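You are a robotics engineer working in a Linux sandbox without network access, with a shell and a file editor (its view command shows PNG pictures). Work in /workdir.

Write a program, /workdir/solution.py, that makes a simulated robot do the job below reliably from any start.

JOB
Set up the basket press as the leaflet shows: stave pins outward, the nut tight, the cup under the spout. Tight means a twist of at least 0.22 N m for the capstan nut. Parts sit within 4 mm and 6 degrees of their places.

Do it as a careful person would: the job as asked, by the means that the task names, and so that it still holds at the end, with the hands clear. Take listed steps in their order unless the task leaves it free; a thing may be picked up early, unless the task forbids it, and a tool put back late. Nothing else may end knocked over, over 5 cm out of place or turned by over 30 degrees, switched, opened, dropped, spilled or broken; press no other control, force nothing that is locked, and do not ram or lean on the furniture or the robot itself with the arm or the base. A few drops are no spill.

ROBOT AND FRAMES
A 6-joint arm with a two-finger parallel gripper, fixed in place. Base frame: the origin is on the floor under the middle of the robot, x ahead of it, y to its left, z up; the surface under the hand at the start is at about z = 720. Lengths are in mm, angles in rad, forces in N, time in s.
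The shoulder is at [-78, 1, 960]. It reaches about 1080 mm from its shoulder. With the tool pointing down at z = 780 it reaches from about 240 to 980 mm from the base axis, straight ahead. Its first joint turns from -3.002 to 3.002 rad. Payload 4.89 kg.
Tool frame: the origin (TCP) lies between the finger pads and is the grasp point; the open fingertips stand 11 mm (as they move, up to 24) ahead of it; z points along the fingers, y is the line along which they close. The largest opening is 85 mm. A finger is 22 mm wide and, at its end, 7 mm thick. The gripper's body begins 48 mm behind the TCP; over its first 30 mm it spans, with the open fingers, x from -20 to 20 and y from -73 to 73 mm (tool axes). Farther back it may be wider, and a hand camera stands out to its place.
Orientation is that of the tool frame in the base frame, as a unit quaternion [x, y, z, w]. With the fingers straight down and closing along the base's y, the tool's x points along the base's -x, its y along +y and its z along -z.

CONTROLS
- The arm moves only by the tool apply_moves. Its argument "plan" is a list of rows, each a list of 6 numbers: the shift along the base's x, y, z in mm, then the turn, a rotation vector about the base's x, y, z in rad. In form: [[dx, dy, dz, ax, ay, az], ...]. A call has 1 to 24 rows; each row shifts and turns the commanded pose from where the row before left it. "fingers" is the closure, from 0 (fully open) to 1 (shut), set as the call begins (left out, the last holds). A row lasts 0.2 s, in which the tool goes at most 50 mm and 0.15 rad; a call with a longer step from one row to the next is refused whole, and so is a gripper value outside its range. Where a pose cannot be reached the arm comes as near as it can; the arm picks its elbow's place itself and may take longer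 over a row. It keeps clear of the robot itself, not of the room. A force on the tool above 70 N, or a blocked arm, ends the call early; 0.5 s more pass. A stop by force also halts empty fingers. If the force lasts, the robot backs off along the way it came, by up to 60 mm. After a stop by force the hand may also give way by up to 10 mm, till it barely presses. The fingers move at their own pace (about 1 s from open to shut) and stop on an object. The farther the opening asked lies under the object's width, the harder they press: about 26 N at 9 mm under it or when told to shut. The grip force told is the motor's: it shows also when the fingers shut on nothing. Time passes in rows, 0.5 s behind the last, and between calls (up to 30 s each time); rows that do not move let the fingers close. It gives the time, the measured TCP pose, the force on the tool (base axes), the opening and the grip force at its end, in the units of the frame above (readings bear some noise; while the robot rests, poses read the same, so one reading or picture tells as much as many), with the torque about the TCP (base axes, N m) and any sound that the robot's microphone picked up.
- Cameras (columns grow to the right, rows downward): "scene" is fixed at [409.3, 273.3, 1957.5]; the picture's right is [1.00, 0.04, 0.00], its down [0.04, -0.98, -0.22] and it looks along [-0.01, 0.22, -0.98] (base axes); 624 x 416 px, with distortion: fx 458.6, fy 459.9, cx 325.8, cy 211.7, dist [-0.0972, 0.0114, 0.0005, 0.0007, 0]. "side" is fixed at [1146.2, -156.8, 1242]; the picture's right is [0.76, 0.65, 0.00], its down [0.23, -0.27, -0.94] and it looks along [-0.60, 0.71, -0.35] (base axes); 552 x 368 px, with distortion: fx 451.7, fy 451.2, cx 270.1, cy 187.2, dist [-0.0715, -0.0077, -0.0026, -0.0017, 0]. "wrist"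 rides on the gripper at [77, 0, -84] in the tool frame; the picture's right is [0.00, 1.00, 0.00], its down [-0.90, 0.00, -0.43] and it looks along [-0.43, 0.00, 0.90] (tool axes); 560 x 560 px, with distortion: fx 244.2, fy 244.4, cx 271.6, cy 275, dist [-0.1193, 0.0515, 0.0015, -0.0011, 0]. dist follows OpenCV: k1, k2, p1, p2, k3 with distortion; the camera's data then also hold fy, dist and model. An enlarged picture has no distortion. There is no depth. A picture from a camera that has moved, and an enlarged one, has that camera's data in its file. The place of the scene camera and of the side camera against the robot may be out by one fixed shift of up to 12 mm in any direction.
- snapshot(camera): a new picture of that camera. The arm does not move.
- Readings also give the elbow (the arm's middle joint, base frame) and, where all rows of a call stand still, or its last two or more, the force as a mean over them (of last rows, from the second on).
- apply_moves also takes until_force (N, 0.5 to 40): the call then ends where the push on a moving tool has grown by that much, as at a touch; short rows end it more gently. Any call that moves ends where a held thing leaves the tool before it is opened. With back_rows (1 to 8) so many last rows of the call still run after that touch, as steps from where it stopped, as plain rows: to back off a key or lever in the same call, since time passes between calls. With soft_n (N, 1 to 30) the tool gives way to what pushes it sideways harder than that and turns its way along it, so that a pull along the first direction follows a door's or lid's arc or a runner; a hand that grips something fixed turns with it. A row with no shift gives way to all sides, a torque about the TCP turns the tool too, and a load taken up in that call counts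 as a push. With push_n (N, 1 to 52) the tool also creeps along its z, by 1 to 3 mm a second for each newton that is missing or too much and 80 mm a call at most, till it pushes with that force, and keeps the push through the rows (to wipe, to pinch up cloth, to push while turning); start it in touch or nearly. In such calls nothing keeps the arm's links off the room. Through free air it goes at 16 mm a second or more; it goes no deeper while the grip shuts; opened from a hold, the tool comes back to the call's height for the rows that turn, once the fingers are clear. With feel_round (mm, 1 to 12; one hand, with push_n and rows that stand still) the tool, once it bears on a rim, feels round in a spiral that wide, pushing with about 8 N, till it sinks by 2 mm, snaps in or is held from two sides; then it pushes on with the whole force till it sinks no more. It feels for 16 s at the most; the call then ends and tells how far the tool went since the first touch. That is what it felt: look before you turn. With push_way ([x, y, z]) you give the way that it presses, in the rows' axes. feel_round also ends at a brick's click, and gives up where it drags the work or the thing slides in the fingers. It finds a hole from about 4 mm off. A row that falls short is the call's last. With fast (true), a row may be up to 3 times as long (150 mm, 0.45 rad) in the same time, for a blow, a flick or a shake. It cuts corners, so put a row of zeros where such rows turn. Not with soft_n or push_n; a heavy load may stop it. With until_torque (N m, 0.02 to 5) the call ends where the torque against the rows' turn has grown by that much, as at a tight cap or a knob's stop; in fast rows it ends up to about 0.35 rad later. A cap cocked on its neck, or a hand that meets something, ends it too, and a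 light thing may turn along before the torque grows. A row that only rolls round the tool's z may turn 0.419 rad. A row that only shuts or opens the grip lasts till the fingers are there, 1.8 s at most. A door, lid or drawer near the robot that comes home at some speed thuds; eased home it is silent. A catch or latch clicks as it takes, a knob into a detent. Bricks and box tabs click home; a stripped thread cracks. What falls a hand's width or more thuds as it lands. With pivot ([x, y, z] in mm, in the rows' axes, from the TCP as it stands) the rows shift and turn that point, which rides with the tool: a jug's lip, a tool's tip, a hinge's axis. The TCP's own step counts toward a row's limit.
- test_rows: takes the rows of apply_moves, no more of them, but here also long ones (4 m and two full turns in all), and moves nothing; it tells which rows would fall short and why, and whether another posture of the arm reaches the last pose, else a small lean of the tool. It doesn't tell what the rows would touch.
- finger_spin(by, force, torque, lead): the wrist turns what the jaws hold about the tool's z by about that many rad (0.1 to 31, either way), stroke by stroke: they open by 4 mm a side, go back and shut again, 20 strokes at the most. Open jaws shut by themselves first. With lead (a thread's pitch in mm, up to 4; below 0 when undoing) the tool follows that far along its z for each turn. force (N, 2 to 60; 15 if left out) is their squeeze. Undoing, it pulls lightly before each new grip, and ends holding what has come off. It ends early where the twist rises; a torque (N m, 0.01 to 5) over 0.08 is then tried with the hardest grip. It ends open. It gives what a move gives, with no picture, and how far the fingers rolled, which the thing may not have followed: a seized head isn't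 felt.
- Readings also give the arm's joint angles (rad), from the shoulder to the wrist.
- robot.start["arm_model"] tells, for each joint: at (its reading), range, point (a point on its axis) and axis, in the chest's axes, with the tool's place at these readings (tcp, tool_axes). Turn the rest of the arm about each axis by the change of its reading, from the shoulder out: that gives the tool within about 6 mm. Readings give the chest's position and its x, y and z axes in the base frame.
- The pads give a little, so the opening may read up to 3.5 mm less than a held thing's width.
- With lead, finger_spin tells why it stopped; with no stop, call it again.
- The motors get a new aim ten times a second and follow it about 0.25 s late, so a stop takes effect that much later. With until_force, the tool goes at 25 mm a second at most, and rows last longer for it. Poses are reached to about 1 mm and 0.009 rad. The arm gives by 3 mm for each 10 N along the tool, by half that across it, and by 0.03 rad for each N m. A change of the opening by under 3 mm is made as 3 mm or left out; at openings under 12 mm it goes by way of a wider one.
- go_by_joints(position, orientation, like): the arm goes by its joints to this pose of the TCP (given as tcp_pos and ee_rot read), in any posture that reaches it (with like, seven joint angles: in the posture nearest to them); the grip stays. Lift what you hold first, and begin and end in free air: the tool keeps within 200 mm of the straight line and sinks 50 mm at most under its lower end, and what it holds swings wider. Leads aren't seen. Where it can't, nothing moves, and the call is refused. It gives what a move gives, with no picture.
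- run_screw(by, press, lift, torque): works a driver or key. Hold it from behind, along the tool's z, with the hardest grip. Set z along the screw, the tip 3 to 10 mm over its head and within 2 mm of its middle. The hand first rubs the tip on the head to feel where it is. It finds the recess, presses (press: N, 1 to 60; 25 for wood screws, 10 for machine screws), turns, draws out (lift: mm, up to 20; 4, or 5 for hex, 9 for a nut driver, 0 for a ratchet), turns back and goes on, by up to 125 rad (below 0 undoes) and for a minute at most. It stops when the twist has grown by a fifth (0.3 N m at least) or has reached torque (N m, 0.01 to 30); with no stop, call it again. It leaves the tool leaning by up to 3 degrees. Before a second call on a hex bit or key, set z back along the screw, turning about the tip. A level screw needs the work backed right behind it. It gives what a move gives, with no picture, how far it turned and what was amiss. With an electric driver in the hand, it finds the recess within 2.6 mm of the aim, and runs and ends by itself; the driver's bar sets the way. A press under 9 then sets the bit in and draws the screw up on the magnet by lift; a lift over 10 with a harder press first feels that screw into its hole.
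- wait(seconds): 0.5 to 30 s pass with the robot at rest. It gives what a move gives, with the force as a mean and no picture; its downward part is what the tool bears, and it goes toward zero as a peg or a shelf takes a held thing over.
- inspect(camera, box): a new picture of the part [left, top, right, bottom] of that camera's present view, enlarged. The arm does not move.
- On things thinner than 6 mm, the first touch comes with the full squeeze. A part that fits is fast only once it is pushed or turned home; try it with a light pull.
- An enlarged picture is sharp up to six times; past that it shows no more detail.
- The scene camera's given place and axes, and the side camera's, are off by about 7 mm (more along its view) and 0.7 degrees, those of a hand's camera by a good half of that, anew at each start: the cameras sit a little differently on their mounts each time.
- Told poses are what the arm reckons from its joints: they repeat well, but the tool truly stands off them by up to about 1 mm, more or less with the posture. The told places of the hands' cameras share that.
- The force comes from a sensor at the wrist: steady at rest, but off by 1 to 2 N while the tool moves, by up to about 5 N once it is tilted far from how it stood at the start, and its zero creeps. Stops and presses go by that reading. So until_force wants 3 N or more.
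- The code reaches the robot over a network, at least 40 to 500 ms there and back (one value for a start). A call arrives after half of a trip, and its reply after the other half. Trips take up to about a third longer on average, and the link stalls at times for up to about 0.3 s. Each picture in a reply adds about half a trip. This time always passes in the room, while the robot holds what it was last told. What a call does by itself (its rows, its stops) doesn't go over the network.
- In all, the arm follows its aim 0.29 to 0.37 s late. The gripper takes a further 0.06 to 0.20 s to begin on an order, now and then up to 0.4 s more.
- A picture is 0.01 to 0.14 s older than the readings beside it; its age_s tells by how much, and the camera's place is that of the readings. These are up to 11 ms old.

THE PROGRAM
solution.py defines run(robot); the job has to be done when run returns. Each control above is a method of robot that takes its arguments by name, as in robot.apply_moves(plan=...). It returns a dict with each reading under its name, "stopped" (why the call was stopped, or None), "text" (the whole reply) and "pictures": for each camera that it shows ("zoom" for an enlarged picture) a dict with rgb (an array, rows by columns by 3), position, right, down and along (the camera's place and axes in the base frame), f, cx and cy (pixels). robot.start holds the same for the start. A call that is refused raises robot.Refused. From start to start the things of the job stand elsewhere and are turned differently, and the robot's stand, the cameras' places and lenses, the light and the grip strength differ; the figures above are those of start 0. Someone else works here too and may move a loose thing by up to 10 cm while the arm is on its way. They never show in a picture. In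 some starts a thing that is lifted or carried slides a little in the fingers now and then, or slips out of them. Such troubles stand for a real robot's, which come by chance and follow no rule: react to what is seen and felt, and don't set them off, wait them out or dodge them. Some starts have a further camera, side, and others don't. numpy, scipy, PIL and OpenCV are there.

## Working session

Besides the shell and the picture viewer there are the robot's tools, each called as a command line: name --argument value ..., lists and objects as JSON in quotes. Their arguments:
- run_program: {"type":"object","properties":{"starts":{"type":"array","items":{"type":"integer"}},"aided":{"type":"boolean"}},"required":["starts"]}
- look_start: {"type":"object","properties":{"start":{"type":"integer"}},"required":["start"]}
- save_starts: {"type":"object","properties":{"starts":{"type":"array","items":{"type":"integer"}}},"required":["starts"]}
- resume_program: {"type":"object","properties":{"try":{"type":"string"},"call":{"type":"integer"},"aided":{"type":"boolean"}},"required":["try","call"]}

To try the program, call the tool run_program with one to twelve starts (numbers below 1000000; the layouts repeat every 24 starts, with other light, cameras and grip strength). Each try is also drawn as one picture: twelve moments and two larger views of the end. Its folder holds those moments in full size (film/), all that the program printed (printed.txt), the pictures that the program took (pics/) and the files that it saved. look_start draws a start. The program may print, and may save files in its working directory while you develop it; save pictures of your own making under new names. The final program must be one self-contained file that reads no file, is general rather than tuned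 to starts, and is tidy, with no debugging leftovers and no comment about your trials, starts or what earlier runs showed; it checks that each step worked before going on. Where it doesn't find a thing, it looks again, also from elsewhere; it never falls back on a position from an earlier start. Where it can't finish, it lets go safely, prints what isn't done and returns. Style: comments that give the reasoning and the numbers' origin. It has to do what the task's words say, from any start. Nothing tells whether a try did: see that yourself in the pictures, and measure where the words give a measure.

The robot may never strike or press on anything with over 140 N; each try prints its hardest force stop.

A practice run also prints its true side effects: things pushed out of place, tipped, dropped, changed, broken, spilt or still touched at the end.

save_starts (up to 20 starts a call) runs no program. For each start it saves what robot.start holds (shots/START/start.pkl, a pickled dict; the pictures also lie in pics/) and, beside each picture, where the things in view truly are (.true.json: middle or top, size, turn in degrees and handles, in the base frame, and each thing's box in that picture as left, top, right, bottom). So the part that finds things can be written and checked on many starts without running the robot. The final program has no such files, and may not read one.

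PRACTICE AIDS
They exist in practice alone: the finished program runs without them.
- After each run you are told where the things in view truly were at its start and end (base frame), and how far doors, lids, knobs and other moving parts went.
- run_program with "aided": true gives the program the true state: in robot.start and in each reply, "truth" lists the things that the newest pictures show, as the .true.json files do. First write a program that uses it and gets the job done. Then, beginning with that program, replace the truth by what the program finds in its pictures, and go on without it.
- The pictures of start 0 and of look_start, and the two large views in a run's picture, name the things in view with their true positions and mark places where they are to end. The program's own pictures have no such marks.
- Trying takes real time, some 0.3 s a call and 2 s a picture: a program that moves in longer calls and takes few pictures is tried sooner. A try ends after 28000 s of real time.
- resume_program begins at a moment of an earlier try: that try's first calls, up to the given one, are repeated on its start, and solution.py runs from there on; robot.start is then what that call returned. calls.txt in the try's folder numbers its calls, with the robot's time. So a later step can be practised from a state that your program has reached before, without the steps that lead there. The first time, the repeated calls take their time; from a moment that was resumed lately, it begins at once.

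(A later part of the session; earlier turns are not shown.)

```bash
cd /workdir/dev; sed -n 262,392p src/60_job.py; cat hooks.py e6.py build.py
```

```text
    def draw_out(self):
        """A held part that is under the tray or the spout has to come out sideways before it can rise."""
        points = carry(inverse(self.bench.press) @ self.arm.tcp @ self.held, self.load.shape.cloud)
        away, points = unit(points.mean(0) * (1, 1, 0)), points[points[:, 2] < 60]
        for distance in range(0, 100, 5):
            x, y, _ = (points + distance * away).T
            if not ((np.hypot(x, y) < 102) | (np.abs(y) < 20) & (x > 0) & (x < 125)).any():
                break
        if distance:
            self.shift(distance * self.bench.press[:3, :3] @ away, until_force=5)

    def carry_over(self, frame):
        """Carry the held part across the bench, to over a pose."""
        self.draw_out()
        tcp, goal, shape = self.arm.tcp, frame @ inverse(self.resting()), self.load.shape
        part = carry(self.held, np.r_[shape.hull, thinned(shape.cloud, 8.0)])
        swings = self.load.kind == "hoop"
        if swings:  # it counts as a full disc, or it would dip over the spindle, and may swing down by 15 degrees
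            inner = [(x, y, 0) for x in range(-70, 71, 10) for y in range(-70, 71, 10) if np.hypot(x, y) < 76]
            part = np.r_[part, carry(self.held, inner)]
            part -= np.outer(np.sin(15 * DEG) * length(part), tcp[2, :3])
        way = Terrain(self.bench, self.load).route(tcp, goal, part, hand_at(round(self.arm.gap)).skin)
        if way is None:
            self.travel(goal)
            return

        def guarded(at):
            """Over the press, the hoop goes slowly and stops at a touch."""
            return swings and length((carry(at, part) - self.bench.press[:3, 3])[:, :2]).min() < 110

        for slowly, stretch in itertools.groupby(line(tcp, way[0], 20) + way[:1] + paced(way, 25), guarded):
            self.check(self.arm.follow(stretch, **({"until_force": 6} if slowly else {})))

    def abandon(self, thing, grip, reason):
        """Give up a grip before the part is lifted."""
        self.arm.grasp(max(grip.wide, self.arm.gap + 8))
        self.forget(thing)
        self.retreat()
        raise Trouble(f"the {thing.kind} {reason}")

    def pick(self, thing, grip):
        goal = self.aim = thing.frame @ grip.local
        upright, others = tilt_of(thing.frame) < 1 * DEG, self.bench.solids(thing)
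        self.travel(shifted(goal, 50 * way_in(goal) + (LIFT - 50) * UP), grip.wide)
        if upright:
            planned = thing.frame
            if not self.locate(thing):
                self.forget(thing)
                raise Trouble(f"the {thing.kind} isn't where it was")
            goal = thing.frame @ grip.local
            if length(turn_between(planned, thing.frame)) > 0.3 or self.bench.room(goal, grip.wide, others) < 0.5:
                raise Trouble(f"the {thing.kind} needs another grip")
        self.check(self.arm.move(shifted(goal, 50 * way_in(goal) + (LIFT - 60) * UP)))
        far, near = (shifted(goal, back * way_in(goal)) for back in (50, 8))
        self.check(self.arm.follow(line(self.arm.tcp, far) + [near], until_force=5))
        self.approach(goal)
        self.arm.grasp(0)
        if abs(self.arm.gap - grip.width) > 3:
            self.abandon(thing, grip, "isn't between the fingers as planned")
        # The pads centre the part and square it up; along them it stays where it was seen.
        pads, meant = self.pads(), self.arm.tcp @ inverse(grip.local)
        off = inverse(pads) @ thing.frame @ inverse(meant) @ pads
        start = pads @ level(*off[:2, 3], 0, yaw_of(off)) @ inverse(pads) @ meant
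        view = self.eyes.look_at(thing.shape, start, 20)
        seen = refine(thing.shape.fine, start, [view], others, TAKEN, 1.5, pads)
        if upright and edge_support(thing.shape.fine, seen, [view], others)[0] < SURE[thing.kind] - 0.17:
            self.abandon(thing, grip, "has moved since it was seen")
        self.load, self.grip = thing, grip
        self.held, self.seen = inverse(self.arm.tcp) @ start, inverse(self.arm.tcp) @ seen
        self.carry_to(shifted(start, 8 * UP), 4)
        if thing.kind == "hoop" and grip.fits:
            # If it is going to sag, it should do so here and not over the staves. 170 mm let it hang at 50 degrees.
            for rise in (40, 130):
                self.shift(rise * UP, 15)
                self.check_load()
                if not self.sag():
                    break
        self.aim = None

    def check_load(self):
        """See how the part sits in the fingers now. One picture tells a slide far better than a
        pose, so it is held against the one taken as the fingers closed. False if it doesn't show."""
        shape, tcp, pads = self.load.shape.fine, self.arm.tcp, self.pads()
        view, others = self.eyes.look_at(shape, tcp @ self.seen, 20), self.bench.solids(self.load)
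        before = refine(shape, tcp @ self.seen, [view], others, SIDEWAYS, 1.5, pads)
        now = slid(shape, before, view, pads, others)
        if edge_support(shape, before if now is None else now, [view], others)[0] < 0.3:
            view = self.eyes.look(pads[:3, 3], 1.5 * shape.radius)
            guesses = [before if now is None else now, swung(self.load.shape, before, view, pads, others)]
            supports = [edge_support(shape, guess, [view], others)[0] for guess in guesses]
            now = guesses[1] if supports[1] > max(0.4, supports[0] + 0.2) else now
        if now is not None:
            self.held = inverse(tcp) @ now @ inverse(before) @ tcp @ self.held
        now = before if now is None else now
        # Across the pads the picture is the better guide.
        off = inverse(pads) @ tcp @ self.held @ inverse(now) @ pads
        self.held = inverse(tcp) @ pads @ level(*off[:2, 3], 0, yaw_of(off)) @ inverse(pads) @ now
        self.seen = inverse(tcp) @ now
        return edge_support(shape, now, [view], others)[0] > SURE[self.load.kind] - 0.17

    def local_press(self):
        """The press as it shows from here, which takes out the arm's error in this posture."""
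        press, view = self.bench.press, self.eyes.look(self.bench.press[:3, 3] + 80 * UP, 110)
        others = self.bench.solids(self.load)[1:] + [(self.load.shape, self.arm.tcp @ self.held)]
        seen = refine(PRESS, press, [view], others, (0.7, 0.7, 0.3, 1e-6, 1e-6, 0.001), 1.5)
        return seen if length(seen[:3, 3] - press[:3, 3]) < 1.5 else press

    def lower(self, goal, depth=5.0):
        """Lower the part until it bears on something, at most to a depth under the goal;
        returns how far above the goal it is then."""
        tcp = goal @ inverse(self.resting())
        stopped = self.arm.move(shifted(tcp, -depth * UP), 2.0, until_force=4)
        self.check(stopped if "left the tool" in (stopped or "") else None)
        return self.arm.tcp[2, 3] - tcp[2, 3]

    def let_go(self, gap):
        self.arm.grasp(max(gap, self.arm.gap + 4))
        self.load = None
        self.retreat()

    def set_down(self, goal):
        """Set the held part on the table. One that is turned over for that is looked at from all sides."""
        thing = self.load
        simple = tilt_of(goal) < 1 * DEG and tilt_of(self.arm.tcp @ self.resting()) < 25 * DEG
        self.carry_over(shifted(goal, 20 * UP))
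        self.check_load()
        if self.sag():
            self.carry_to(shifted(goal, 20 * UP), until_force=10)
        self.lower(goal, -18)  # a part that has swung in the fingers may touch down as early as this
        self.lower(goal, 8 if tilt_of(goal) < 1 * DEG else 1)
import pickle as _pk, time as _time, builtins as _bi, traceback as _tb
np.set_printoptions(suppress=True,precision=2,linewidth=220)
_LOG=open('log.txt','a');_T0=_time.time();_JOB=[None];_N=[0]
def log(*a): _bi.print('[%4d]'%(_time.time()-_T0),*a,file=_LOG,flush=True)
def _wrap(owner,name,after=None,before=None):
    f=getattr(owner,name) if owner else globals()[name]
    def g(*a,**k):
        s=before(*a,**k) if before else None
        r=f(*a,**k)
        if after: after(r,s,*a,**k)
        return r
    setattr(owner,name,g) if owner else globals().__setitem__(name,g)
def _d(A,B): return np.r_[(inverse(A)@B)[:3,3],Rotation.from_matrix((inverse(A)@B)[:3,:3]).as_rotvec()/DEG]
def _draw(view,items,tag):
    im=view.raw.copy()
    for shape,frame,col in items:
        o=Outline(view,shape,frame)
        for q in view.project(carry(frame,o.points)): cv2.circle(im,tuple(np.int32(q*16).tolist()),12,col,-1,cv2.LINE_AA,4)
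    _N[0]+=1;cv2.imwrite('v%03d_%s.jpg'%(_N[0],tag),im[...,::-1]);return 'v%03d'%_N[0]
_wrap(None,'swung',lambda r,s,shape,frame,view,pads,others:log('   SWUNG?',_d(frame,r),'%.2f %.2f'%(edge_support(shape,frame,[view],others)[0],edge_support(shape,r,[view],others)[0]),_draw(view,[(shape,r,(0,255,0))],'swung')))
_oi=OutOfReach.__init__
def _oi2(s,*a): _oi(s,*a);log('   SHORT at',_JOB[0].arm.tcp[:3,3],_JOB[0].arm.reply['text'][-200:].replace('\n',' | '))
OutOfReach.__init__=_oi2
def _gr(r,s,shape,frame,views,others=(),spread=None,*a):
    if spread is TAKEN: log('   taken sup %.2f'%edge_support(shape,r,views,others)[0])
_wrap(None,'refine',lambda r,s,*a,**k:_gr(r,s,*a))
_wrap(Job,'hook',lambda r,s,j,g:log('   hooked',_P(j.arm.tcp[:3,3]),j.arm.force),lambda j,g:log('   HOOK sag %.0f'%(j.sag()/DEG),_P(j.arm.tcp[:3,3])))
_wrap(Job,'__init__',lambda r,s,j,*a:_JOB.__setitem__(0,j))
def _rows(r,s,arm,plan,gap=None,**k):
    r=arm.reply
    extra=[l for l in r['text'].split('\n') if l.split(':')[0] not in('t','tcp_pos','ee_rot','force','mean force','torque','finger_gap','grip_force','joint angles','elbow','chest position','chest axes') and not l.startswith('joints allow') and l.strip()]
    if r['stopped'] or k.get('push_n') or k.get('until_torque') or gap==0 or 'sound' in r['text'] or 'leant' in r['text']:
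        log('     rows t=%.0f'%r['t'],len(plan),gap,k,'->',carry(inverse(_JOB[0].bench.press),arm.tcp[:3,3]) if _JOB[0].bench else arm.tcp[:3,3],'F',arm.force,'T',np.round(arm.torque,3).tolist(),'gap',arm.gap,' | '.join(extra).replace('the force on the tool changed by as much as was asked; the commanded pose now lies on the row\'s line, as far along as the tool got','touch')[:260])
_wrap(Arm,'rows',_rows)
def _P(p): return carry(inverse(_JOB[0].bench.press),p)
def _fit(r,s,kind,frame,views,*a,**k):
    if len(views)==1: log('   fit',kind,'moved',_d(frame,r[0]),'score %.2f'%r[1],_draw(views[0],[(SHAPES[kind],r[0],(0,255,0))],kind))
    elif _DET[0]>1: log('   cand',kind,_P(carry(r[0],SHAPES[kind].middle)),'score %.2f'%r[1])
_wrap(None,'fit',_fit)
_DET=[0];_LAST=[None]
_wrap(Eyes,'look',lambda r,s,*a,**k:_LAST.__setitem__(0,r))
def _cl(r,s,j):
    d=_d(s,j.held);t=j.arm.tcp
    log('   load','SLID' if length(d[:3])>1.2 else 'ok',d,'sup %.2f'%edge_support(j.load.shape.fine,t@j.seen,[_LAST[0]],j.bench.solids(j.load))[0],_draw(_LAST[0],[(j.load.shape,t@j.seen,(0,255,0))],'held'))
_wrap(Job,'check_load',_cl,lambda j:j.held)
_wrap(Job,'local_press',lambda r,s,j:log('   press',_d(j.bench.press,r)[:3]))
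_wrap(Job,'lower',lambda r,s,j,*a:log('   lower %.1f'%r,'F',j.arm.force))
_wrap(Job,'find_press',lambda r,s,j:log('press',j.bench.press[:3,3],yaw_of(j.bench.press)))
_wrap(None,'spot_tray',lambda r,s,*a:log('  tray',r))
_wrap(None,'calibrate',lambda r,s,v,f:log('  calib',r[2],edge_support(PRESS,r[0],v)))
def _fp(r,s,j):
    _DET[0]=2;log('found',{k:sum(t.kind==k for t in j.bench.things) for k in COUNTS if j.bench.missing(k)},len(j.bench.things))
_wrap(Job,'survey_bench',_fp)
_wrap(Job,'pick',None,lambda j,t,g:log('PICK',t.kind,_P(t.middle),'tilt %.0f lean %.0f'%(tilt_of(t.frame)/DEG,lean_of(t.frame@g.local)/DEG),'pad',carry(g.local,[0,0,tip_reach(g.width)-10]),'w',g.width,g.wide,'call',_CALLS[0]))
_wrap(Job,'insert',None,lambda j,s:log('  INSERT',s[:3,3],round(yaw_of(s)/DEG),'call',_CALLS[0]))
_wrap(Job,'set_down',None,lambda j,g:log('  SETDOWN',(inverse(j.bench.press)@g)[:3,3],'tilt %.0f'%(tilt_of(g)/DEG),'call',_CALLS[0]))
_wrap(Job,'stroke',lambda r,s,j,nut,pace:log('   stroke',r,_d(j.bench.press,nut.frame)))
_wrap(Job,'twist',lambda r,s,j:log('   twist %.3f'%r,'gap',j.arm.gap))
_wrap(Terrain,'route',lambda r,s,*a:r is None and log('   NOROUTE'))
def _save(j,name):
    _pk.dump(dict(call=_CALLS[0],press=j.bench.press,mount=j.eyes.mount,blue=j.eyes.blue,doubts=j.doubts,tight=j.tight,things=[(t.kind,t.frame,t.slot) for t in j.bench.things]),open('state_%s.pkl'%name,'wb'))
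def _state(j,kind):
    log('STEP',kind,'call',_CALLS[0],'t',j.arm.reply['t'],'MB',__import__('resource').getrusage(0).ru_maxrss>>10);_save(j,'%04d_%s'%(_CALLS[0],kind))
_wrap(Job,'advance',None,_state)
_wrap(Job,'screw',None,lambda j:_state(j,'screw'))
_wrap(Job,'finished',lambda r,s,j:log('FINAL',r,[(t.kind,np.round(_d(j.bench.press@t.slot,t.frame),1).tolist()) for t in j.bench.things if t.slot is not None and t.kind in('block','hoop','cup')]),lambda j:_state(j,'final'))
_wrap(Job,'drag',lambda r,s,j,t:log('DRAG',t.kind,r))
_wrap(None,'seek',lambda r,s,kind,views,*a:log('   seek',kind,_P(carry(r[0],SHAPES[kind].middle)),'tilt %.0f score %.2f'%(tilt_of(r[0])/DEG,r[1]),_draw(views[-1],[(SHAPES[kind],r[0],(0,255,0))],'seek')))
_wrap(Job,'take_stock',lambda r,s,*a:r and log('   doubted',[(t.kind,_P(t.middle).round().tolist(),round(sc,2)) for sc,t in r]))
def _review(j,point):
    log('REVIEW',_P(point),'call',_CALLS[0]);d=j.doubts;j.doubts=d+[point];_save(j,'%04d_review'%_CALLS[0]);j.doubts=d
_wrap(Job,'review',None,_review)
_wrap(Job,'search',None,lambda j,*a:(log('SEARCH','call',_CALLS[0]),_save(j,'%04d_search'%_CALLS[0])))
def _dump(j,views,name,**more):
    _pk.dump(dict(more,truth=list(_TRUTH),press=j.bench.press,things=[(t.kind,t.frame,t.slot) for t in j.bench.things],views=[{k:x for k,x in v.__dict__.items() if k not in('rgb','hue','grain','hand_triangles')} for v in views]),open(name,'wb'))
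def print(*a): log('PRINT',*a)
_CALLS=[0];_TRUTH=[];_LIMIT=[5400]
class _Count:
    def __init__(s,r):
        s.r=r;s.start=r.start;s.Refused=r.Refused;s.extra=0
        if 'wrist' not in (r.start.get('pictures') or {}): s.start=dict(r.start,pictures=r.snapshot(camera='wrist')['pictures']);_CALLS[0]+=1
    def __getattr__(s,n):
        f=getattr(s.r,n)
        def g(**k):
            if _time.time()-_T0>_LIMIT[0]: raise RuntimeError('dev time guard')
            _CALLS[0]+=1;r=f(**k)
            for t in r.get('truth') or []: _TRUTH.append(t)
            return r
        return g
def _restore(j,st):
    j.bench=Bench(np.array(st['press']));j.eyes.mount=np.array(st['mount']);j.eyes.blue=np.array(st['blue']);_CALLS[0]+=st['call'];_DET[0]=2
    j.tight=st.get('tight',False);j.doubts=[np.array(p) for p in st.get('doubts',[])]
    for k,f,sl in st['things']:
        t=Thing(k,np.array(f));t.slot=None if sl is None else np.array(sl);j.bench.things.append(t)
def run(robot):
    global _T0;_T0=_time.time()
    j=Job(_Count(robot))
    try:
        if '_STATE' in globals(): _restore(j,_STATE);j.carry_on()
        else: j.work()
        log('DONE')
    except GiveUp as e: log('GAVE UP',e)
    except Exception: log(_tb.format_exc()[-900:])
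import sys,glob,pickle
import numpy as np
src=''.join(open(f).read() for f in sorted(glob.glob('/workdir/dev/src/*.py')))
open('/workdir/dev/core.py','w').write(src)
def plain(v):
    if isinstance(v,np.ndarray): return v.tolist()
    if isinstance(v,dict): return {k:plain(x) for k,x in v.items()}
    if isinstance(v,(list,tuple)): return [plain(x) for x in v]
    if isinstance(v,np.generic): return v.item()
    return v
for f in sys.argv[1:]:
    if f.endswith('.pkl'):
        st=plain(pickle.load(open(f,'rb')));print('call',st['call']);src+='\n\n_STATE=%r\n'%st
    elif '=' in f: src+='\n'+f+'\n'
    else: src+='\n\n'+open('/workdir/dev/'+f).read()
open('/workdir/solution.py','w').write(src.rstrip('\n')+'\n')
```

```bash
cd /workdir/dev; cat src/00_head.py src/10_geom.py src/30_arm.py
```

```text
"""Set up the basket press as the leaflet shows.

Order of work: pulp bags, staves, hoop, half plates, blocks, pressure disc, capstan nut, cup.

Every part is a known rigid shape, so it is found by laying the edges of its model on the wrist
camera's pictures. The press doubles as the target that calibrates that camera. Each part is
looked at before it is taken, in the hand, and once it is in place; a step that failed is redone.

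Lengths are in mm, angles in rad, forces in N. A pose is a 4 x 4 matrix. The press frame has its
origin on the table under the spindle, x towards the spout and z up.
"""
import contextlib
import functools
import itertools

import cv2
import numpy as np
from scipy import sparse
from scipy.sparse.csgraph import dijkstra
from scipy.spatial import ConvexHull, KDTree
from scipy.spatial.transform import Rotation

TABLE = 720.0  # height of the table top, from the task
X, Y, Z = np.eye(3)
UP = Z
DEG = np.pi / 180


class Trouble(Exception):
    """A step went wrong; it can be redone after another look."""


class OutOfReach(Trouble):
    """The arm stopped short of a pose without touching anything."""


class GiveUp(Exception):
    """The job can't be finished."""


# ---------------------------------------------------------------------------------- geometry

def turn(vector):
    return Rotation.from_rotvec(vector).as_matrix()


def turn_between(start, end):
    """Rotation vector, in the outer frame, that takes one pose's axes to another's."""
    return Rotation.from_matrix(end[:3, :3] @ start[:3, :3].T).as_rotvec()


def pose(place=(0, 0, 0), axes=np.eye(3)):
    result = np.zeros(np.broadcast_shapes(np.shape(place)[:-1], np.shape(axes)[:-2]) + (4, 4))
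    result[..., :3, :3], result[..., :3, 3], result[..., 3, 3] = axes, place, 1
    return result


def level(x=0.0, y=0.0, z=0.0, yaw=0.0):
    return pose((x, y, z), turn(UP * yaw))


def shifted(frame, by):
    return pose(frame[..., :3, 3] + by, frame[..., :3, :3])


def inverse(frame):
    return pose(-frame[:3, :3].T @ frame[:3, 3], frame[:3, :3].T)


def carry(frame, points):
    """Points given in a frame, or in each of a list of frames, expressed outside it."""
    place = frame[:3, 3] if frame.ndim == 2 else frame[:, None, :3, 3]
    return np.asarray(points, float) @ frame[..., :3, :3].swapaxes(-1, -2) + place


def yaw_of(frame):
    return np.arctan2(frame[1, 0], frame[0, 0])


def tilt_of(frame):
    """Angle between a part's z and straight up."""
    return np.arccos(np.clip(frame[..., 2, 2], -1, 1))


def lean_of(tcp):
    """Angle between the fingers and straight down."""
    return np.pi - tilt_of(tcp)


def wrap(angle, period=2 * np.pi):
    return (angle + period / 2) % period - period / 2


def length(vectors):
    return np.linalg.norm(vectors, axis=-1)


def unit(vectors):
    return vectors / (length(vectors)[..., None] + 1e-12)


def facing_down(way):
    """The least turn that points a way straight down."""
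    return Rotation.align_vectors([-UP], [way])[0].as_matrix()


def thinned(points, spacing):
    """One of the points for each cube of that size."""
    return points[np.unique(np.floor(points / spacing), axis=0, return_index=True)[1]]


def lathe(profile, sides=32, frame=None, tube=False):
    """A solid turned about z from (radius, z) pairs; a tube's profile closes on itself."""
    angles = np.arange(sides) * 2 * np.pi / sides
    rings = np.array([np.c_[r * np.cos(angles), r * np.sin(angles), np.full(sides, z)] for r, z in profile])
    return (rings if frame is None else carry(frame, rings)), tube


def box(x0, x1, y0, y1, z0, z1, frame=None):
    rings = np.array([[(x0, y0, z), (x1, y0, z), (x1, y1, z), (x0, y1, z)] for z in (z0, z1)], float)
    return (rings if frame is None else carry(frame, rings)), False


def half_round(profile, chord):
    """A turned solid, cut off flat at y = chord."""
    rings = []
    for r, z in profile:
        angles = np.linspace(np.arcsin(chord / r), np.pi - np.arcsin(chord / r), 13)
        rings.append(np.c_[r * np.cos(angles), r * np.sin(angles), np.full(13, z)])
    return np.array(rings), False


class Shape:
    """Surface made of solids (stacks of rings): triangles, points on its edges and on its faces."""

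    def __init__(self, solids, spacing=3.0, middle=None):
        self.solids, triangles, edges = solids, [], []
        for rings, tube in solids:
            count, sides, _ = rings.shape
            corners = rings.reshape(-1, 3)
            faces = [[k * sides + i, k * sides + (i + 1) % sides,
                      (k + 1) % count * sides + (i + 1) % sides, (k + 1) % count * sides + i]
                     for k in range(count if tube else count - 1) for i in range(sides)]
            if not tube:
                faces += [list(range(sides))[::-1], list(range((count - 1) * sides, count * sides))]
            normals = {}
            for face in faces:
                outline = corners[face]
                normal = unit(np.cross(outline, np.roll(outline, -1, 0)).sum(0))
                triangles += [outline[[0, i, i + 1]] for i in range(1, len(face) - 1)]
                for ends in zip(face, face[1:] + face[:1]):
                    normals.setdefault(tuple(sorted(ends)), []).append(normal)
            edges += [(corners[a], corners[b], *pair) for (a, b), pair in normals.items()]
        self.triangles = np.array(triangles)
        corners = self.triangles.reshape(-1, 3)
        self.middle = (corners.min(0) + corners.max(0)) / 2 if middle is None else np.array(middle, float)
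        self.radius = length(corners - self.middle).max()
        self.hull = corners[ConvexHull(corners).vertices]
        self._sample_edges(np.array(edges), spacing)
        self._sample_faces()

    def fine(self):
        """The same shape with its edge points closer together, for close-ups."""
        return Shape(self.solids, 1.0, self.middle)

    def _sample_edges(self, edges, spacing):
        spans = edges[:, 1] - edges[:, 0]
        counts = np.maximum(1, np.round(length(spans) / spacing)).astype(int)
        which = np.repeat(np.arange(len(edges)), counts)
        along = np.concatenate([(np.arange(n) + 0.5) / n for n in counts])
        self.edge = edges[which, 0] + spans[which] * along[:, None]
        self.tangent = unit(spans[which])
        self.beside = edges[which, 2:]  # normals of the two faces that meet there
        self.crease = (self.beside[:, 0] * self.beside[:, 1]).sum(1) < 0.8  # bent by over 37 degrees

    def _sample_faces(self):
        a, b, c = self.triangles.transpose(1, 0, 2)
        normals = np.cross(b - a, c - a)
        area = np.cumsum(length(normals) / 2)
        which = np.searchsorted(area, np.arange(8.0, area[-1], 16.0))  # a point for each 4 x 4 mm
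        # Steps by the plastic number's inverse powers spread points evenly over a square.
        mix = np.outer(np.arange(len(which)), [0.7549, 0.5698]) % 1
        mix = np.where(mix.sum(1, keepdims=True) > 1, 1 - mix, mix)
        self.face = a[which] + mix[:, :1] * (b - a)[which] + mix[:, 1:] * (c - a)[which]
        self.normal = unit(normals[which])
        self.cloud = np.r_[self.face, self.edge[self.crease]]
        self.arms = np.sqrt(self.face.var(0).sum() - self.face.var(0))  # how far out its points lie from each axis


def hidden(points, eye, triangles):
    """Which points a triangle hides from the eye (the Moeller-Trumbore test, all against all)."""
    if not len(triangles) or not len(points):
        return np.zeros(len(points), bool)
    rays = (points - eye).astype(np.float32)
    first, second = triangles[:, 1] - triangles[:, 0], triangles[:, 2] - triangles[:, 0]
    offset = eye - triangles[:, 0]
    facing = (np.cross(first, second) * offset).sum(1) > 0
    first, second, offset = (v[facing].astype(np.float32) for v in (first, second, offset))
    across = np.cross(offset, first)
    scale = rays @ np.cross(second, first).T
    u, v = rays @ np.cross(second, offset).T, rays @ across.T
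    return ((u >= 0) & (v >= 0) & (u + v <= scale) & ((second * across).sum(1) < 0.999 * scale)).any(1)


# --------------------------------------------------------------------------------------- arm
# Link lengths and joint ranges are those of robot.start["arm_model"], less a margin.
# The functions of a pose also take a list of poses.

SHOULDER = np.array([60.0, 0.0, 960.0])  # where the first axis meets the second
UPPER_ARM, FOREARM, SIDE_OFFSET, WRIST_LINK, TOOL_LENGTH = 425.0, 392.0, 134.0, 100.0, 242.0
LINK_RADIUS = 56.0  # takes in the forearm's end and the wrist's housings, with their corners
ROLL_LIMIT = 2.97
# The arm keeps clear of the robot's body. As test_rows tells, that bounds the first joint and,
# against that joint, how far the upper arm must lean forward.
BASE_LIMITS = (-1.83, 2.05)
LEAST_STOOP = ((0.3, 0.55, 0.8, 1.2, 2.05), (-0.8, -0.3, -0.24, -0.23, 0.07))
DOWN = np.diag([-1.0, 1.0, -1.0])  # tool axes with the fingers straight down
STILL = [0.0] * 6


def tool_axes(yaw, tilt=0.0):
    """Fingers down, the camera looking towards yaw; tilt swings the fingertips that way too."""
    return turn(np.multiply.outer(yaw, UP)) @ turn([0, -tilt, 0]) @ DOWN


def wrist_of(tcp):
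    """The wrist's middle, from the shoulder; the elbow's axis; the way of the wrist's middle link."""
    wrist = tcp[..., :3, 3] - TOOL_LENGTH * tcp[..., :3, 2] - SHOULDER
    base = np.arctan2(wrist[..., 1], wrist[..., 0]) - np.arcsin(np.minimum(1, SIDE_OFFSET / length(wrist[..., :2])))
    side = np.stack([-np.sin(base), np.cos(base), 0 * base], -1)
    return wrist, side, unit(np.cross(tcp[..., :3, 2], side))


def joints(tcp):
    """First joint, elbow bend and tool roll at a pose. The bend is 0 where the arm can't go."""
    wrist, side, link = wrist_of(tcp)
    end = wrist - SIDE_OFFSET * side - WRIST_LINK * link
    span, base = length(end), np.arctan2(-side[..., 0], side[..., 1])
    bend = np.arccos(np.clip((span ** 2 - UPPER_ARM ** 2 - FOREARM ** 2) / (2 * UPPER_ARM * FOREARM), -1, 1))
    stoop = np.arctan2((end * np.cross(side, UP)).sum(-1), end[..., 2]) - np.arctan2(
        FOREARM * np.sin(bend), UPPER_ARM + FOREARM * np.cos(bend))
    # A nearly straight elbow moves badly, and so does a wrist close to the first axis.
    sound = (bend > 0.22) & (bend < 2.62) & (length(wrist[..., :2]) > SIDE_OFFSET + 90)
    sound &= (base > BASE_LIMITS[0]) & (base < BASE_LIMITS[1]) & (stoop > np.interp(base, *LEAST_STOOP))
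    roll = np.arctan2((link * tcp[..., :3, 1]).sum(-1), -(link * tcp[..., :3, 0]).sum(-1))
    return base, bend * sound, roll


def links(tcp):
    """Points along the middles of the wrist's housings and of the forearm."""
    wrist, side, link = wrist_of(tcp)
    knee = wrist - WRIST_LINK * link
    end = knee - SIDE_OFFSET * side
    span = length(end)[..., None]
    cosine = np.clip((UPPER_ARM ** 2 + span ** 2 - FOREARM ** 2) / (2 * UPPER_ARM * span), -1, 1)
    elbow = UPPER_ARM / span * (cosine * end + np.sqrt(1 - cosine ** 2) * np.cross(end, side))
    return SHOULDER + np.stack([*(knee + along * link for along in (-25, 10, 50)),
                                *(end + along * side for along in (-25, 5, 35, 65, 100)),
                                *(end + share * (elbow - end) for share in np.arange(0.1, 0.75, 0.1))], -2)


def reachable(tcp):
    _, bend, roll = joints(tcp)
    return (bend > 0) & (np.abs(roll) < ROLL_LIMIT)


def bearing(point):
    return np.arctan2(point[..., 1] - SHOULDER[1], point[..., 0] - SHOULDER[0])


def within_reach(tcp):
    """The pose itself, or the nearest one in or out along its bearing that the arm reaches."""
    outward = turn(UP * bearing(tcp[:3, 3]))[:, 0]
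    candidates = shifted(tcp, np.outer(sorted(range(-500, 500, 5), key=abs), outward))
    return candidates[np.argmax(joints(candidates)[1] > 0)]


def attitude(tcp, place):
    """The tool's lean (a rotation vector) and spin, both taken against the bearing of a place near
    it. Blending these four numbers swings the tool round the base without winding up the wrist."""
    axes = turn(-UP * bearing(place)) @ tcp[:3, :3]
    lean = unit(np.cross(-UP, axes[:, 2])) * lean_of(tcp)
    base, _, roll = joints(tcp)
    near = wrap(base - bearing(place)) - roll
    return np.r_[lean, near + wrap(yaw_of(turn(-lean) @ axes @ DOWN) - near)]


def axes_at(places, attitudes):
    return turn(np.outer(bearing(places), UP)) @ turn(attitudes[:, :3]) @ tool_axes(attitudes[:, 3])


def line(start, end, step=45.0, swing=0.14):
    """Poses along the straight way, each within a row's limits (50 mm, 0.15 rad) of the last."""
    shift, rotation = end[:3, 3] - start[:3, 3], turn_between(start, end)
    count = max(1, int(np.ceil(max(length(shift) / step, length(rotation) / swing))))
    shares = np.arange(1, count + 1)[:, None] / count
    return list(pose(start[:3, 3] + shift * shares, turn(rotation * shares) @ start[:3, :3]))


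def paced(poses, step=45.0, swing=0.135):
    """Of poses that lie close together, as few as keep each row within a step and a swing."""
    kept = [poses[0]]
    for now, following in zip(poses[1:], poses[2:]):
        if length(following[:3, 3] - kept[-1][:3, 3]) > step or length(turn_between(kept[-1], following)) > swing:
            kept += line(kept[-1], now, step, swing)
    return kept[1:] + line(kept[-1], poses[-1], step, swing)


def arc(start, end, height):
    """Poses up to a height, round the base, and down to the end."""
    first, last = (np.r_[bearing(p[:3, 3]), length(p[:2, 3] - SHOULDER[:2]), max(p[2, 3], height), attitude(p, p[:3, 3])]
                   for p in (start, end))
    way = np.linspace(first, last, 120)
    places = np.c_[SHOULDER[:2] + way[:, 1:2] * np.c_[np.cos(way[:, 0]), np.sin(way[:, 0])], way[:, 2]]
    way = [within_reach(p) for p in pose(places, axes_at(places, way[:, 3:]))]
    return line(start, way[0]) + paced(way) + line(way[-1], end)


class Arm:
    """Sends paths to the robot and keeps its latest readings."""

    def __init__(self, robot):
        self.robot = robot
        self.note(robot.start)

    def note(self, reply):
        self.reply = reply
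        self.tcp = pose(reply["tcp_pos"], Rotation.from_quat(reply["ee_rot"]).as_matrix())
        self.gap = reply["finger_gap"]
        self.force = np.array(reply.get("mean force", reply["force"]), float)
        self.torque = np.array(reply["torque"], float)
        return reply

    def rows(self, plan, gap=None, **options):
        """One call of apply_moves; returns why the arm stopped early, or None."""
        if gap is not None:
            options["fingers"] = float(np.clip(1 - gap / FULL_GAP, 0, 1))
        return self.note(self.robot.apply_moves(plan=np.asarray(plan, float).tolist(), **options))["stopped"]

    def grasp(self, gap):
        self.rows([STILL] * 3, gap)

    def follow(self, poses, gap=None, **options):
        """Go through the poses; returns why a force stopped the arm early, or None."""
        poses = list(poses)
        while poses:
            poses = line(self.tcp, poses[0], 49.5, 0.149) + poses[1:]
            batch, poses = poses[:24], poses[24:]
            plan = [np.r_[b[:3, 3] - a[:3, 3], turn_between(a, b)] for a, b in zip([self.tcp] + batch, batch)]
            stopped, gap = self.rows(plan, gap, **options), None
            if stopped:
                return stopped
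            if length(self.tcp[:3, 3] - batch[-1][:3, 3]) > 10 or length(turn_between(self.tcp, batch[-1])) > 0.1:
                raise OutOfReach("the arm doesn't get where it should")
        return None

    def move(self, goal, step=45.0, gap=None, **options):
        return self.follow(line(self.tcp, goal, step), gap, **options)
```

```bash
cd /workdir/dev; python3 build.py hooks.py e6.py ../runs/030_start36/state_0457_hoop.pkl "_LIMIT=[300]"; python3 lint.py core.py | grep -v "unused local"; cat src/50_plan.py | sed -n 1,260p
```

```text
call 457
unused globals ['ALONG_X', 'NUT_ARM']
no attr self.__dict__ 528
unused methods []
long lines [1039, 1071, 1094, 1102, 1141, 1271, 1501, 1529, 1675, 1678, 1718, 1793, 2242]
# ---------------------------------------------------------------------------------- planning

class Thing:
    def __init__(self, kind, frame):
        self.kind, self.shape, self.frame = kind, SHAPES[kind], frame
        self.slot = None  # its place in the press, once it is there

    @property
    def middle(self):
        return carry(self.frame, self.shape.middle)

    @property
    def standing(self):
        """Whether it stands on the table the right way up."""
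        return tilt_of(self.frame) < 3 * DEG and abs(self.frame[2, 3] - TABLE) < 2


class Bench:
    """What is known of the press and of the things round it."""

    def __init__(self, press, things=()):
        self.press, self.things = press, list(things)
        self.failures = []  # tool poses at which a grip or an entry went wrong

    def solids(self, *left_out):
        return [(PRESS, self.press)] + [(t.shape, t.frame) for t in self.things if t not in left_out]

    def loose(self, kind=None):
        return [t for t in self.things if t.slot is None and t.kind in ([kind] if kind else ORDER)]

    def missing(self, kind):
        return COUNTS[kind] - sum(t.kind == kind for t in self.things)

    def open_slots(self, kind):
        taken = [t.slot for t in self.things if t.kind == kind and t.slot is not None]
        return [slot for alike in slots(kind) if not any(np.allclose(a, b) for a in alike for b in taken) for slot in alike]

    def sits_in(self, thing, slot, shift=2.8, angle=4 * DEG):
        """The task allows 4 mm and 6 degrees; the rest is left for the error of measuring."""
        goal = self.press @ slot
        off, turned = thing.middle - carry(goal, thing.shape.middle), turn_between(goal, thing.frame)
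        if thing.kind == "nut":  # it counts as placed anywhere on the thread
            off[2] = max(0, off[2] - ENTRIES["nut"][3])
        return length(off) < shift and length(turned[:2 if thing.kind in ("disc", "nut", "cup") else 3]) < angle

    def astray(self, thing):
        """Whether a loose thing lies on the press's tray, or on what is in it."""
        points = carry(inverse(self.press) @ thing.frame, thing.shape.cloud)
        return ((length(points[:, :2]) < 100) & (points[:, 2] > TRAY_FLOOR - 2)).any()

    def vacant(self, point):
        return all(length(point - t.middle) > 20 for t in self.things)

    def link_room(self, tcp, solids):
        """Clearance of the arm's links from the table, the walls and the solids, up to 12 mm."""
        arm, reach = links(tcp), LINK_RADIUS + 10
        x, y, z = carry(inverse(self.press), arm).T
        least = min(reach + 12, x.min() - BENCH[0], BENCH[3] - y.max(), z.min())
        for shape, frame in solids:
            if length(arm - carry(frame, shape.middle)).min() < shape.radius + least:
                least = min(least, length(carry(frame, np.r_[shape.hull, shape.cloud[::7]]) - arm[:, None]).min())
        return least - reach

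    def room(self, tcp, gap, solids):
        """Clearance of hand and arm from the table, the walls and the solids; 12 mm counts as plenty."""
        hand = hand_at(round(gap))
        x, y, z = carry(inverse(self.press) @ tcp, hand.corners).T
        jug = np.max([JUG_CORNER[0] - x, JUG_CORNER[1] - y, z - JUG_CORNER[2]], 0).min()
        # The table's height is sure, so the hand needs less room there than at the walls.
        least = min(self.link_room(tcp, solids), 3 * z.min(), x.min() - BENCH[0] - 20, BENCH[3] - y.max() - 20, jug)
        to_tool, near = inverse(tcp), [np.zeros((0, 3))]
        for shape, frame in solids:
            if length(carry(to_tool @ frame, shape.middle) - (0, 0, -60)) < shape.radius + 240:
                points = shape.cloud[shape.cloud @ frame[2, :3] + frame[2, 3] > TABLE + z.min() - 12]
                points = carry(to_tool @ frame, points)
                near.append(points[((points > hand.corners.min(0) - 12) & (points < hand.corners.max(0) + 12)).all(1)])
        return min(least, hand.distance(np.concatenate(near)))


ORDER = ("bag", "stave", "hoop", "plate", "block", "disc", "nut", "cup")

# Where the pads may meet a part, 10 mm up from their ends: the point between them, the line they
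# close along, the width there, a cost, and whether the part can go into the press held so.
HOLDS = {
    "bag": [*[((x, 9.3 + width / 2, 32), Y, width, abs(x) / 10, abs(x) < 25) for x, width in
              ((0, 48), (-16, 48), (16, 48), (-20, 47.6), (20, 47.6), (-30, 45), (30, 45), (-37, 42), (37, 42))],
            ((0, 33, 15), Y, 47.6, 1, False), *[((0, y, 23.9), Z, 51, 1, False) for y in (25, 33, 44)]],
    "stave": [((0, 0, 85), Y, 10, 0, True), *[((0, 0, z), X, 34, abs(z - 60) / 20, False) for z in (82, 65, 49, 30, 14)],
              *[((0, 0, z), Y, 10, abs(z - 60) / 20, False) for z in (45, 28, 12)]],
    "hoop": [*[((x, 0, 12), Y, 14, 0, True) for x in (-91, 91)],
             *[(side * 77 * way + 12 * Z, way, 2.5, 2, False) for way in ROUND[2:-1] for side in (-1, 1)]],
    "plate": [*[((x, 28.15, 24), Y, 15.5, abs(x) / 10, True) for x in (0, -8, 8, -14, 14, -20, 20)],
              ((0, 33.3, 8), Y, 50, 2, False), *[((x, 28, 14), Z, 28, 2, False) for x in (0, -28, 28)]],
    "block": [*[((x, 0, 18), Y, 25.8, abs(x) / 10, True) for x in (0, -10, 10, -16, 16, -22, 22, -28, 28)],
              *[((x, 0, 15), Z, 30.2, 1 + abs(x) / 20, False) for x in (0, -25, 25)], ((0, 0, 12), Y, 25.8, 0, False)],
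    "disc": [*[((0, 0, 20), way, 31, 0, True) for way in ROUND], *[((0, 0, 3.5), way, 60, 1, False) for way in ROUND]],
    "nut": [((0, 0, 21), Y, 32, 0, True), ((0, 0, 10), Y, 32, 1, False), *[((0, y, 13.5), Z, 27, 1, False) for y in (-8, 0, 8)],
            *[((x, 0, 17), np.roll(way, 1), 9.8, 4, False) for x in (-30, 30) for way in ROUND[::2]]],
    "cup": [*[((0, 0, 30), way, 54.5, 0, True) for way in ROUND], *[((0, 0, 14), way, 52, 1, False) for way in ROUND]],
}


class Grip:
    """One way to hold a part: the TCP in the part's frame, with the pads closed on it."""

    def __init__(self, shape, local, width, cost, fits, margin):
        self.shape, self.local, self.width, self.cost, self.fits = shape, local, width, cost, fits
        self.wide = width + 2 * margin  # opening on the way to the part
        self.slack = width + 5  # opening that lets it go

    def sound(self):
        """Whether each pad has 50 square mm of the part before it, and nothing else of the hand meets it."""
        to_tool = inverse(self.local)
        (x, y, z), facing = carry(to_tool, self.shape.face).T, self.shape.normal @ to_tool[1, :3]
        padded = (np.abs(x) < 11) & (np.abs(z + 19 - tip_reach(self.width)) < 19) & (np.abs(np.abs(y) - self.width / 2) < 3)
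        return (min((padded & (side * facing > 0.8)).sum() for side in (-1, 1)) >= 3
                and hand_at(round(self.slack)).distance(carry(to_tool, self.shape.cloud)) > 0.9)


@functools.lru_cache(maxsize=None)
def grips(kind):
    found = []
    for point, closing, width, cost, fits in HOLDS[kind]:
        start = -Z if abs(closing[2]) < 0.5 else X
        # A shallow grip leaves less to slide through; the hoop, with its long lever, swings down in one.
        shallows = range(0, (13 if not fits else 4 if kind == "hoop" else 7), 3)
        for side, angle, shallow in itertools.product((-1, 1), np.arange(-180, 180, 7.5) * DEG, shallows):
            along = turn(closing * angle) @ start
            axes = np.c_[np.cross(side * closing, along), side * closing, along]
            local = pose(point - along * (tip_reach(width) - 10 + shallow), axes)
            found += [Grip(SHAPES[kind], local, width, cost + (shallow / 3) ** 1.5 + more, fits, margin)
                      for margin, more in ((8, 0), (4, 1.5))]
    return found


def slots(kind):
    """The places of a kind in the press frame, as the leaflet shows them. Each is a list of the
    poses that look the same."""
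    halves, any_way = (0, np.pi), np.arange(0, 360, 15) * DEG
    return {
        "bag": [[level(0, 0, STEEL_FLOOR, a)] for a in halves],
        "stave": [[level(yaw=a - np.pi / 2) @ level(0, POCKET_RADIUS, TRAY_FLOOR)] for a in POCKETS],
        "hoop": [[level(0, 0, 144.2, a) for a in halves]],  # on the pins
        "plate": [[level(0, 0, 140, a)] for a in halves],
        "block": [[level(x, 0, 168, a + np.pi / 2) for a in halves] for x in (-22, 22)],
        "disc": [[level(0, 0, 198, a) for a in any_way]],
        "nut": [[level(0, 0, 217, a) for a in any_way]],
        "cup": [[level(RING_X, 0, BOARD_TOP, a) for a in any_way]],
    }[kind]


# For each kind: the gate by which it enters, as a distance outward from its seat and a height over
# it; the height of the opening that it has to find; the height under which it has found it; and
# the shifts (along its own x and y) that are tried in turn if it lands on the rim.
RING = [(0, 0)] + [(r * np.cos(a), r * np.sin(a)) for r in (1.6, 3.2) for a in np.arange(0, 360, 60) * DEG]
POCKET = [(0, 0), (1.5, 0), (-1.5, 0), (0, 0.9), (0, -0.9), (3, 0), (-3, 0),  # a pocket takes 1.2 and 0.9 mm either way
          (1.6, 0.9), (-1.6, 0.9), (1.6, -0.9), (-1.6, -0.9), (4.6, 0), (-4.6, 0)]
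ENTRIES = {
    "bag": (14, 26, 8, 3.5, [(0, 0), (0, 2)]),
    "stave": (46, 26, 18.5, 10, POCKET),
    "hoop": (0, 50, 26, 3.5, RING),
    "plate": (12, 50, 4, 3.5, RING[:7]),
    "block": (12, 42, 4, 3.5, RING[:1]),
    "disc": (0, 58, 37, 3.5, RING),
    "nut": (0, 39, 18, 13, RING),  # it sinks 8 mm on to the spindle before its thread meets the spindle's
    "cup": (60, 8, 1, 3.5, RING[:1]),
}

MOST_LEAN, MOST_CANT = 68 * DEG, 0.89  # of the fingers from straight down; sine of the closing line's slope
LIFT = 110.0  # the hand looks at a part from this far over its grip, which clears the standing staves


def strain(tcp):
    """How awkward a grip pose is for the arm and the camera; infinite if it is out of reach."""
    cost = (lean_of(tcp) / (25 * DEG)) ** 2 + 3 * np.maximum(0, tcp[..., 2, 0])  # from below, the camera sees little
    sound = (lean_of(tcp) < MOST_LEAN) & (np.abs(tcp[..., 2, 1]) < MOST_CANT)
    for rise in (0, LIFT):
        _, bend, roll = joints(shifted(tcp, rise * UP))
        sound &= (bend > 0) & (np.abs(roll) < ROLL_LIMIT - 0.12)
        cost += 5 * np.maximum(0, 0.5 - bend) + 5 * np.maximum(0, bend - 2.45)
    return np.where(sound, cost, np.inf)


def way_in(tcp):
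    """The steepest way to a grip pose on which the open pads pass either side of the part."""
    return unit(UP - tcp[2, 1] * tcp[:3, 1])


def crowding(bench, tcp, gap, solids):
    """A cost for the want of room at a grip pose and on the way to it, and for failures near that pose."""
    room = 12.0
    for back in (0, 20, 50):
        room = min(room, bench.room(shifted(tcp, back * way_in(tcp)), gap, solids))
        if room < 1.5:
            return np.inf
    apart = [np.hypot(length(tcp[:3, 3] - old[:3, 3]) / 15, length(turn_between(tcp, old)) / 0.4) for old in bench.failures]
    return (12 / room - 1) * 0.8 + 5 * np.exp(-np.square(apart)).sum()


def slips_past(thing, tcp, gap):
    """Whether the open hand stays clear of the thing itself on the way to its grip, or from it."""
    points = carry(inverse(tcp) @ thing.frame, thing.shape.cloud)
    way = way_in(tcp) @ tcp[:3, :3]
    return all(hand_at(round(gap)).distance(points - back * way) > 0.9 for back in (10, 20, 33, 50))


def cheapest(costs, extra, patience=200):
    """The index with the least costs[index] + extra(*index), or None. extra is slow and never below 0,
    so the search ends when so many further tries have brought nothing better."""
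    best, least, left = None, np.inf, 25 * patience
    for flat in np.argsort(costs, axis=None):
        if costs.flat[flat] >= least or not left:
            break
        index, left = np.unravel_index(flat, costs.shape), left - 1
        cost = costs[index] + extra(*index)
        if cost < least:
            best, least, left = index, cost, patience
    return best


def grip_costs(frames, options):
    """For each pose of a part and each grip: the cost, infinite beyond reach or where the hand meets the table."""
    tcps = np.asarray(frames)[:, None] @ np.array([grip.local for grip in options])
    widths, lowest = np.array([round(grip.width) for grip in options]), np.zeros(tcps.shape[:2])
    for width in set(widths):
        lowest[:, widths == width] = (tcps[:, widths == width, 2, :3] @ hand_at(width).hull.T).min(-1)
    clear = lowest + tcps[..., 2, 3] > TABLE + 0.9
    costs = np.full(clear.shape, np.inf)
    costs[clear] = strain(tcps[clear])
    return costs + [grip.cost for grip in options]


def taking(bench, things, options):
    """A function that tells the crowding where things[i] is taken by options[j]."""
    @functools.lru_cache(maxsize=None)
    def at_pick(i, j):
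        thing, grip = things[i], options[j]
        tcp = thing.frame @ grip.local
        cost = crowding(bench, tcp, grip.wide, bench.solids(thing)) if grip.sound else np.inf
        return cost if cost < np.inf and slips_past(thing, tcp, grip.wide) else np.inf
    return at_pick


def gate_of(bench, kind, goal):
    """The pose from which a part enters its place."""
    outward, height = ENTRIES[kind][:2]
    away = unit((carry(goal, SHAPES[kind].middle) - bench.press[:3, 3]) * (1, 1, 0))
    return shifted(goal, outward * away + height * UP)


def plan_transfer(bench, things, goals):
    """The best (thing, grip, goal) that takes one of the things to one of the goals, or None."""
    kind = things[0].kind
    options = [grip for grip in grips(kind) if grip.fits]
    picks, places = grip_costs([t.frame for t in things], options), grip_costs(goals, options)
    gates = np.array([shifted(gate_of(bench, kind, goal), 40 * UP) for goal in goals])
    for j, grip in enumerate(options):
        if np.isfinite(places[:, j]).any():
            places[~reachable(gates @ grip.local), j] = np.inf
```

resume_program --try "030_start36" --call 456

```text
start 36: the program ran to its end; ended at 1212 s after 131 calls; force stops 0; side effects: bp plate1 is still touched; picture: runs/032_start36/film.png
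truly, at the start (base frame, mm): press stave middle [470.0, 77.0, 769.0], turned -165.0 degrees; press stave middle [392.0, 446.0, 769.0], turned -94.0 degrees; press stave middle [677.0, 427.0, 769.0], turned -126.0 degrees; press stave middle [357.0, 280.0, 769.0], turned -1.0 degrees; press stave middle [437.0, 626.0, 769.0], turned 120.0 degrees; press stave middle [496.0, 428.0, 769.0], turned -44.0 degrees; press stave middle [468.0, 529.0, 769.0], turned -150.0 degrees; press stave middle [333.0, 527.0, 769.0], turned 77.0 degrees; press stave middle [753.0, 328.0, 769.0], turned 159.0 degrees; press stave middle [400.0, 581.0, 769.0], turned -32.0 degrees; steel hoop middle [1075.0, -103.0, 729.0], turned -139.0 degrees; pulp bag middle [304.0, 388.0, 745.0], turned -124.0 degrees; half plate middle [960.0, 92.0, 734.0], turned -67.0 degrees; pressing block middle [440.0, 254.0, 735.0], turned 168.0 degrees; pulp bag middle [529.0, 202.0, 745.0], turned -143.0 degrees; half plate middle [873.0, -252.0, 734.0], turned 52.0 degrees
truly, at the end (base frame, mm): press stave middle [711.0, 232.0, 841.0], turned -8.0 degrees; press stave middle [668.0, 226.0, 841.0], turned 27.0 degrees; press stave middle [650.0, 114.0, 841.0], turned 135.0 degrees; press stave middle [689.0, 93.0, 841.0], turned 171.0 degrees; press stave middle [632.0, 152.0, 841.0], turned 99.0 degrees; press stave middle [732.0, 99.0, 841.0], turned -153.0 degrees; press stave middle [770.0, 174.0, 841.0], turned -81.0 degrees; press stave middle [750.0, 212.0, 841.0], turned -45.0 degrees; press stave middle [763.0, 131.0, 841.0], turned -117.0 degrees; press stave middle [637.0, 195.0, 841.0], turned 63.0 degrees; steel hoop middle [702.0, 161.0, 873.0], turned -45.0 degrees; pulp bag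 middle [677.0, 140.0, 835.0], turned 137.0 degrees; half plate middle [677.0, 138.0, 874.0], turned 135.0 degrees; pressing block middle [440.0, 254.0, 735.0], turned 168.0 degrees; pulp bag middle [725.0, 186.0, 835.0], turned -46.0 degrees; half plate middle [723.0, 187.0, 874.0], turned -45.0 degrees
```

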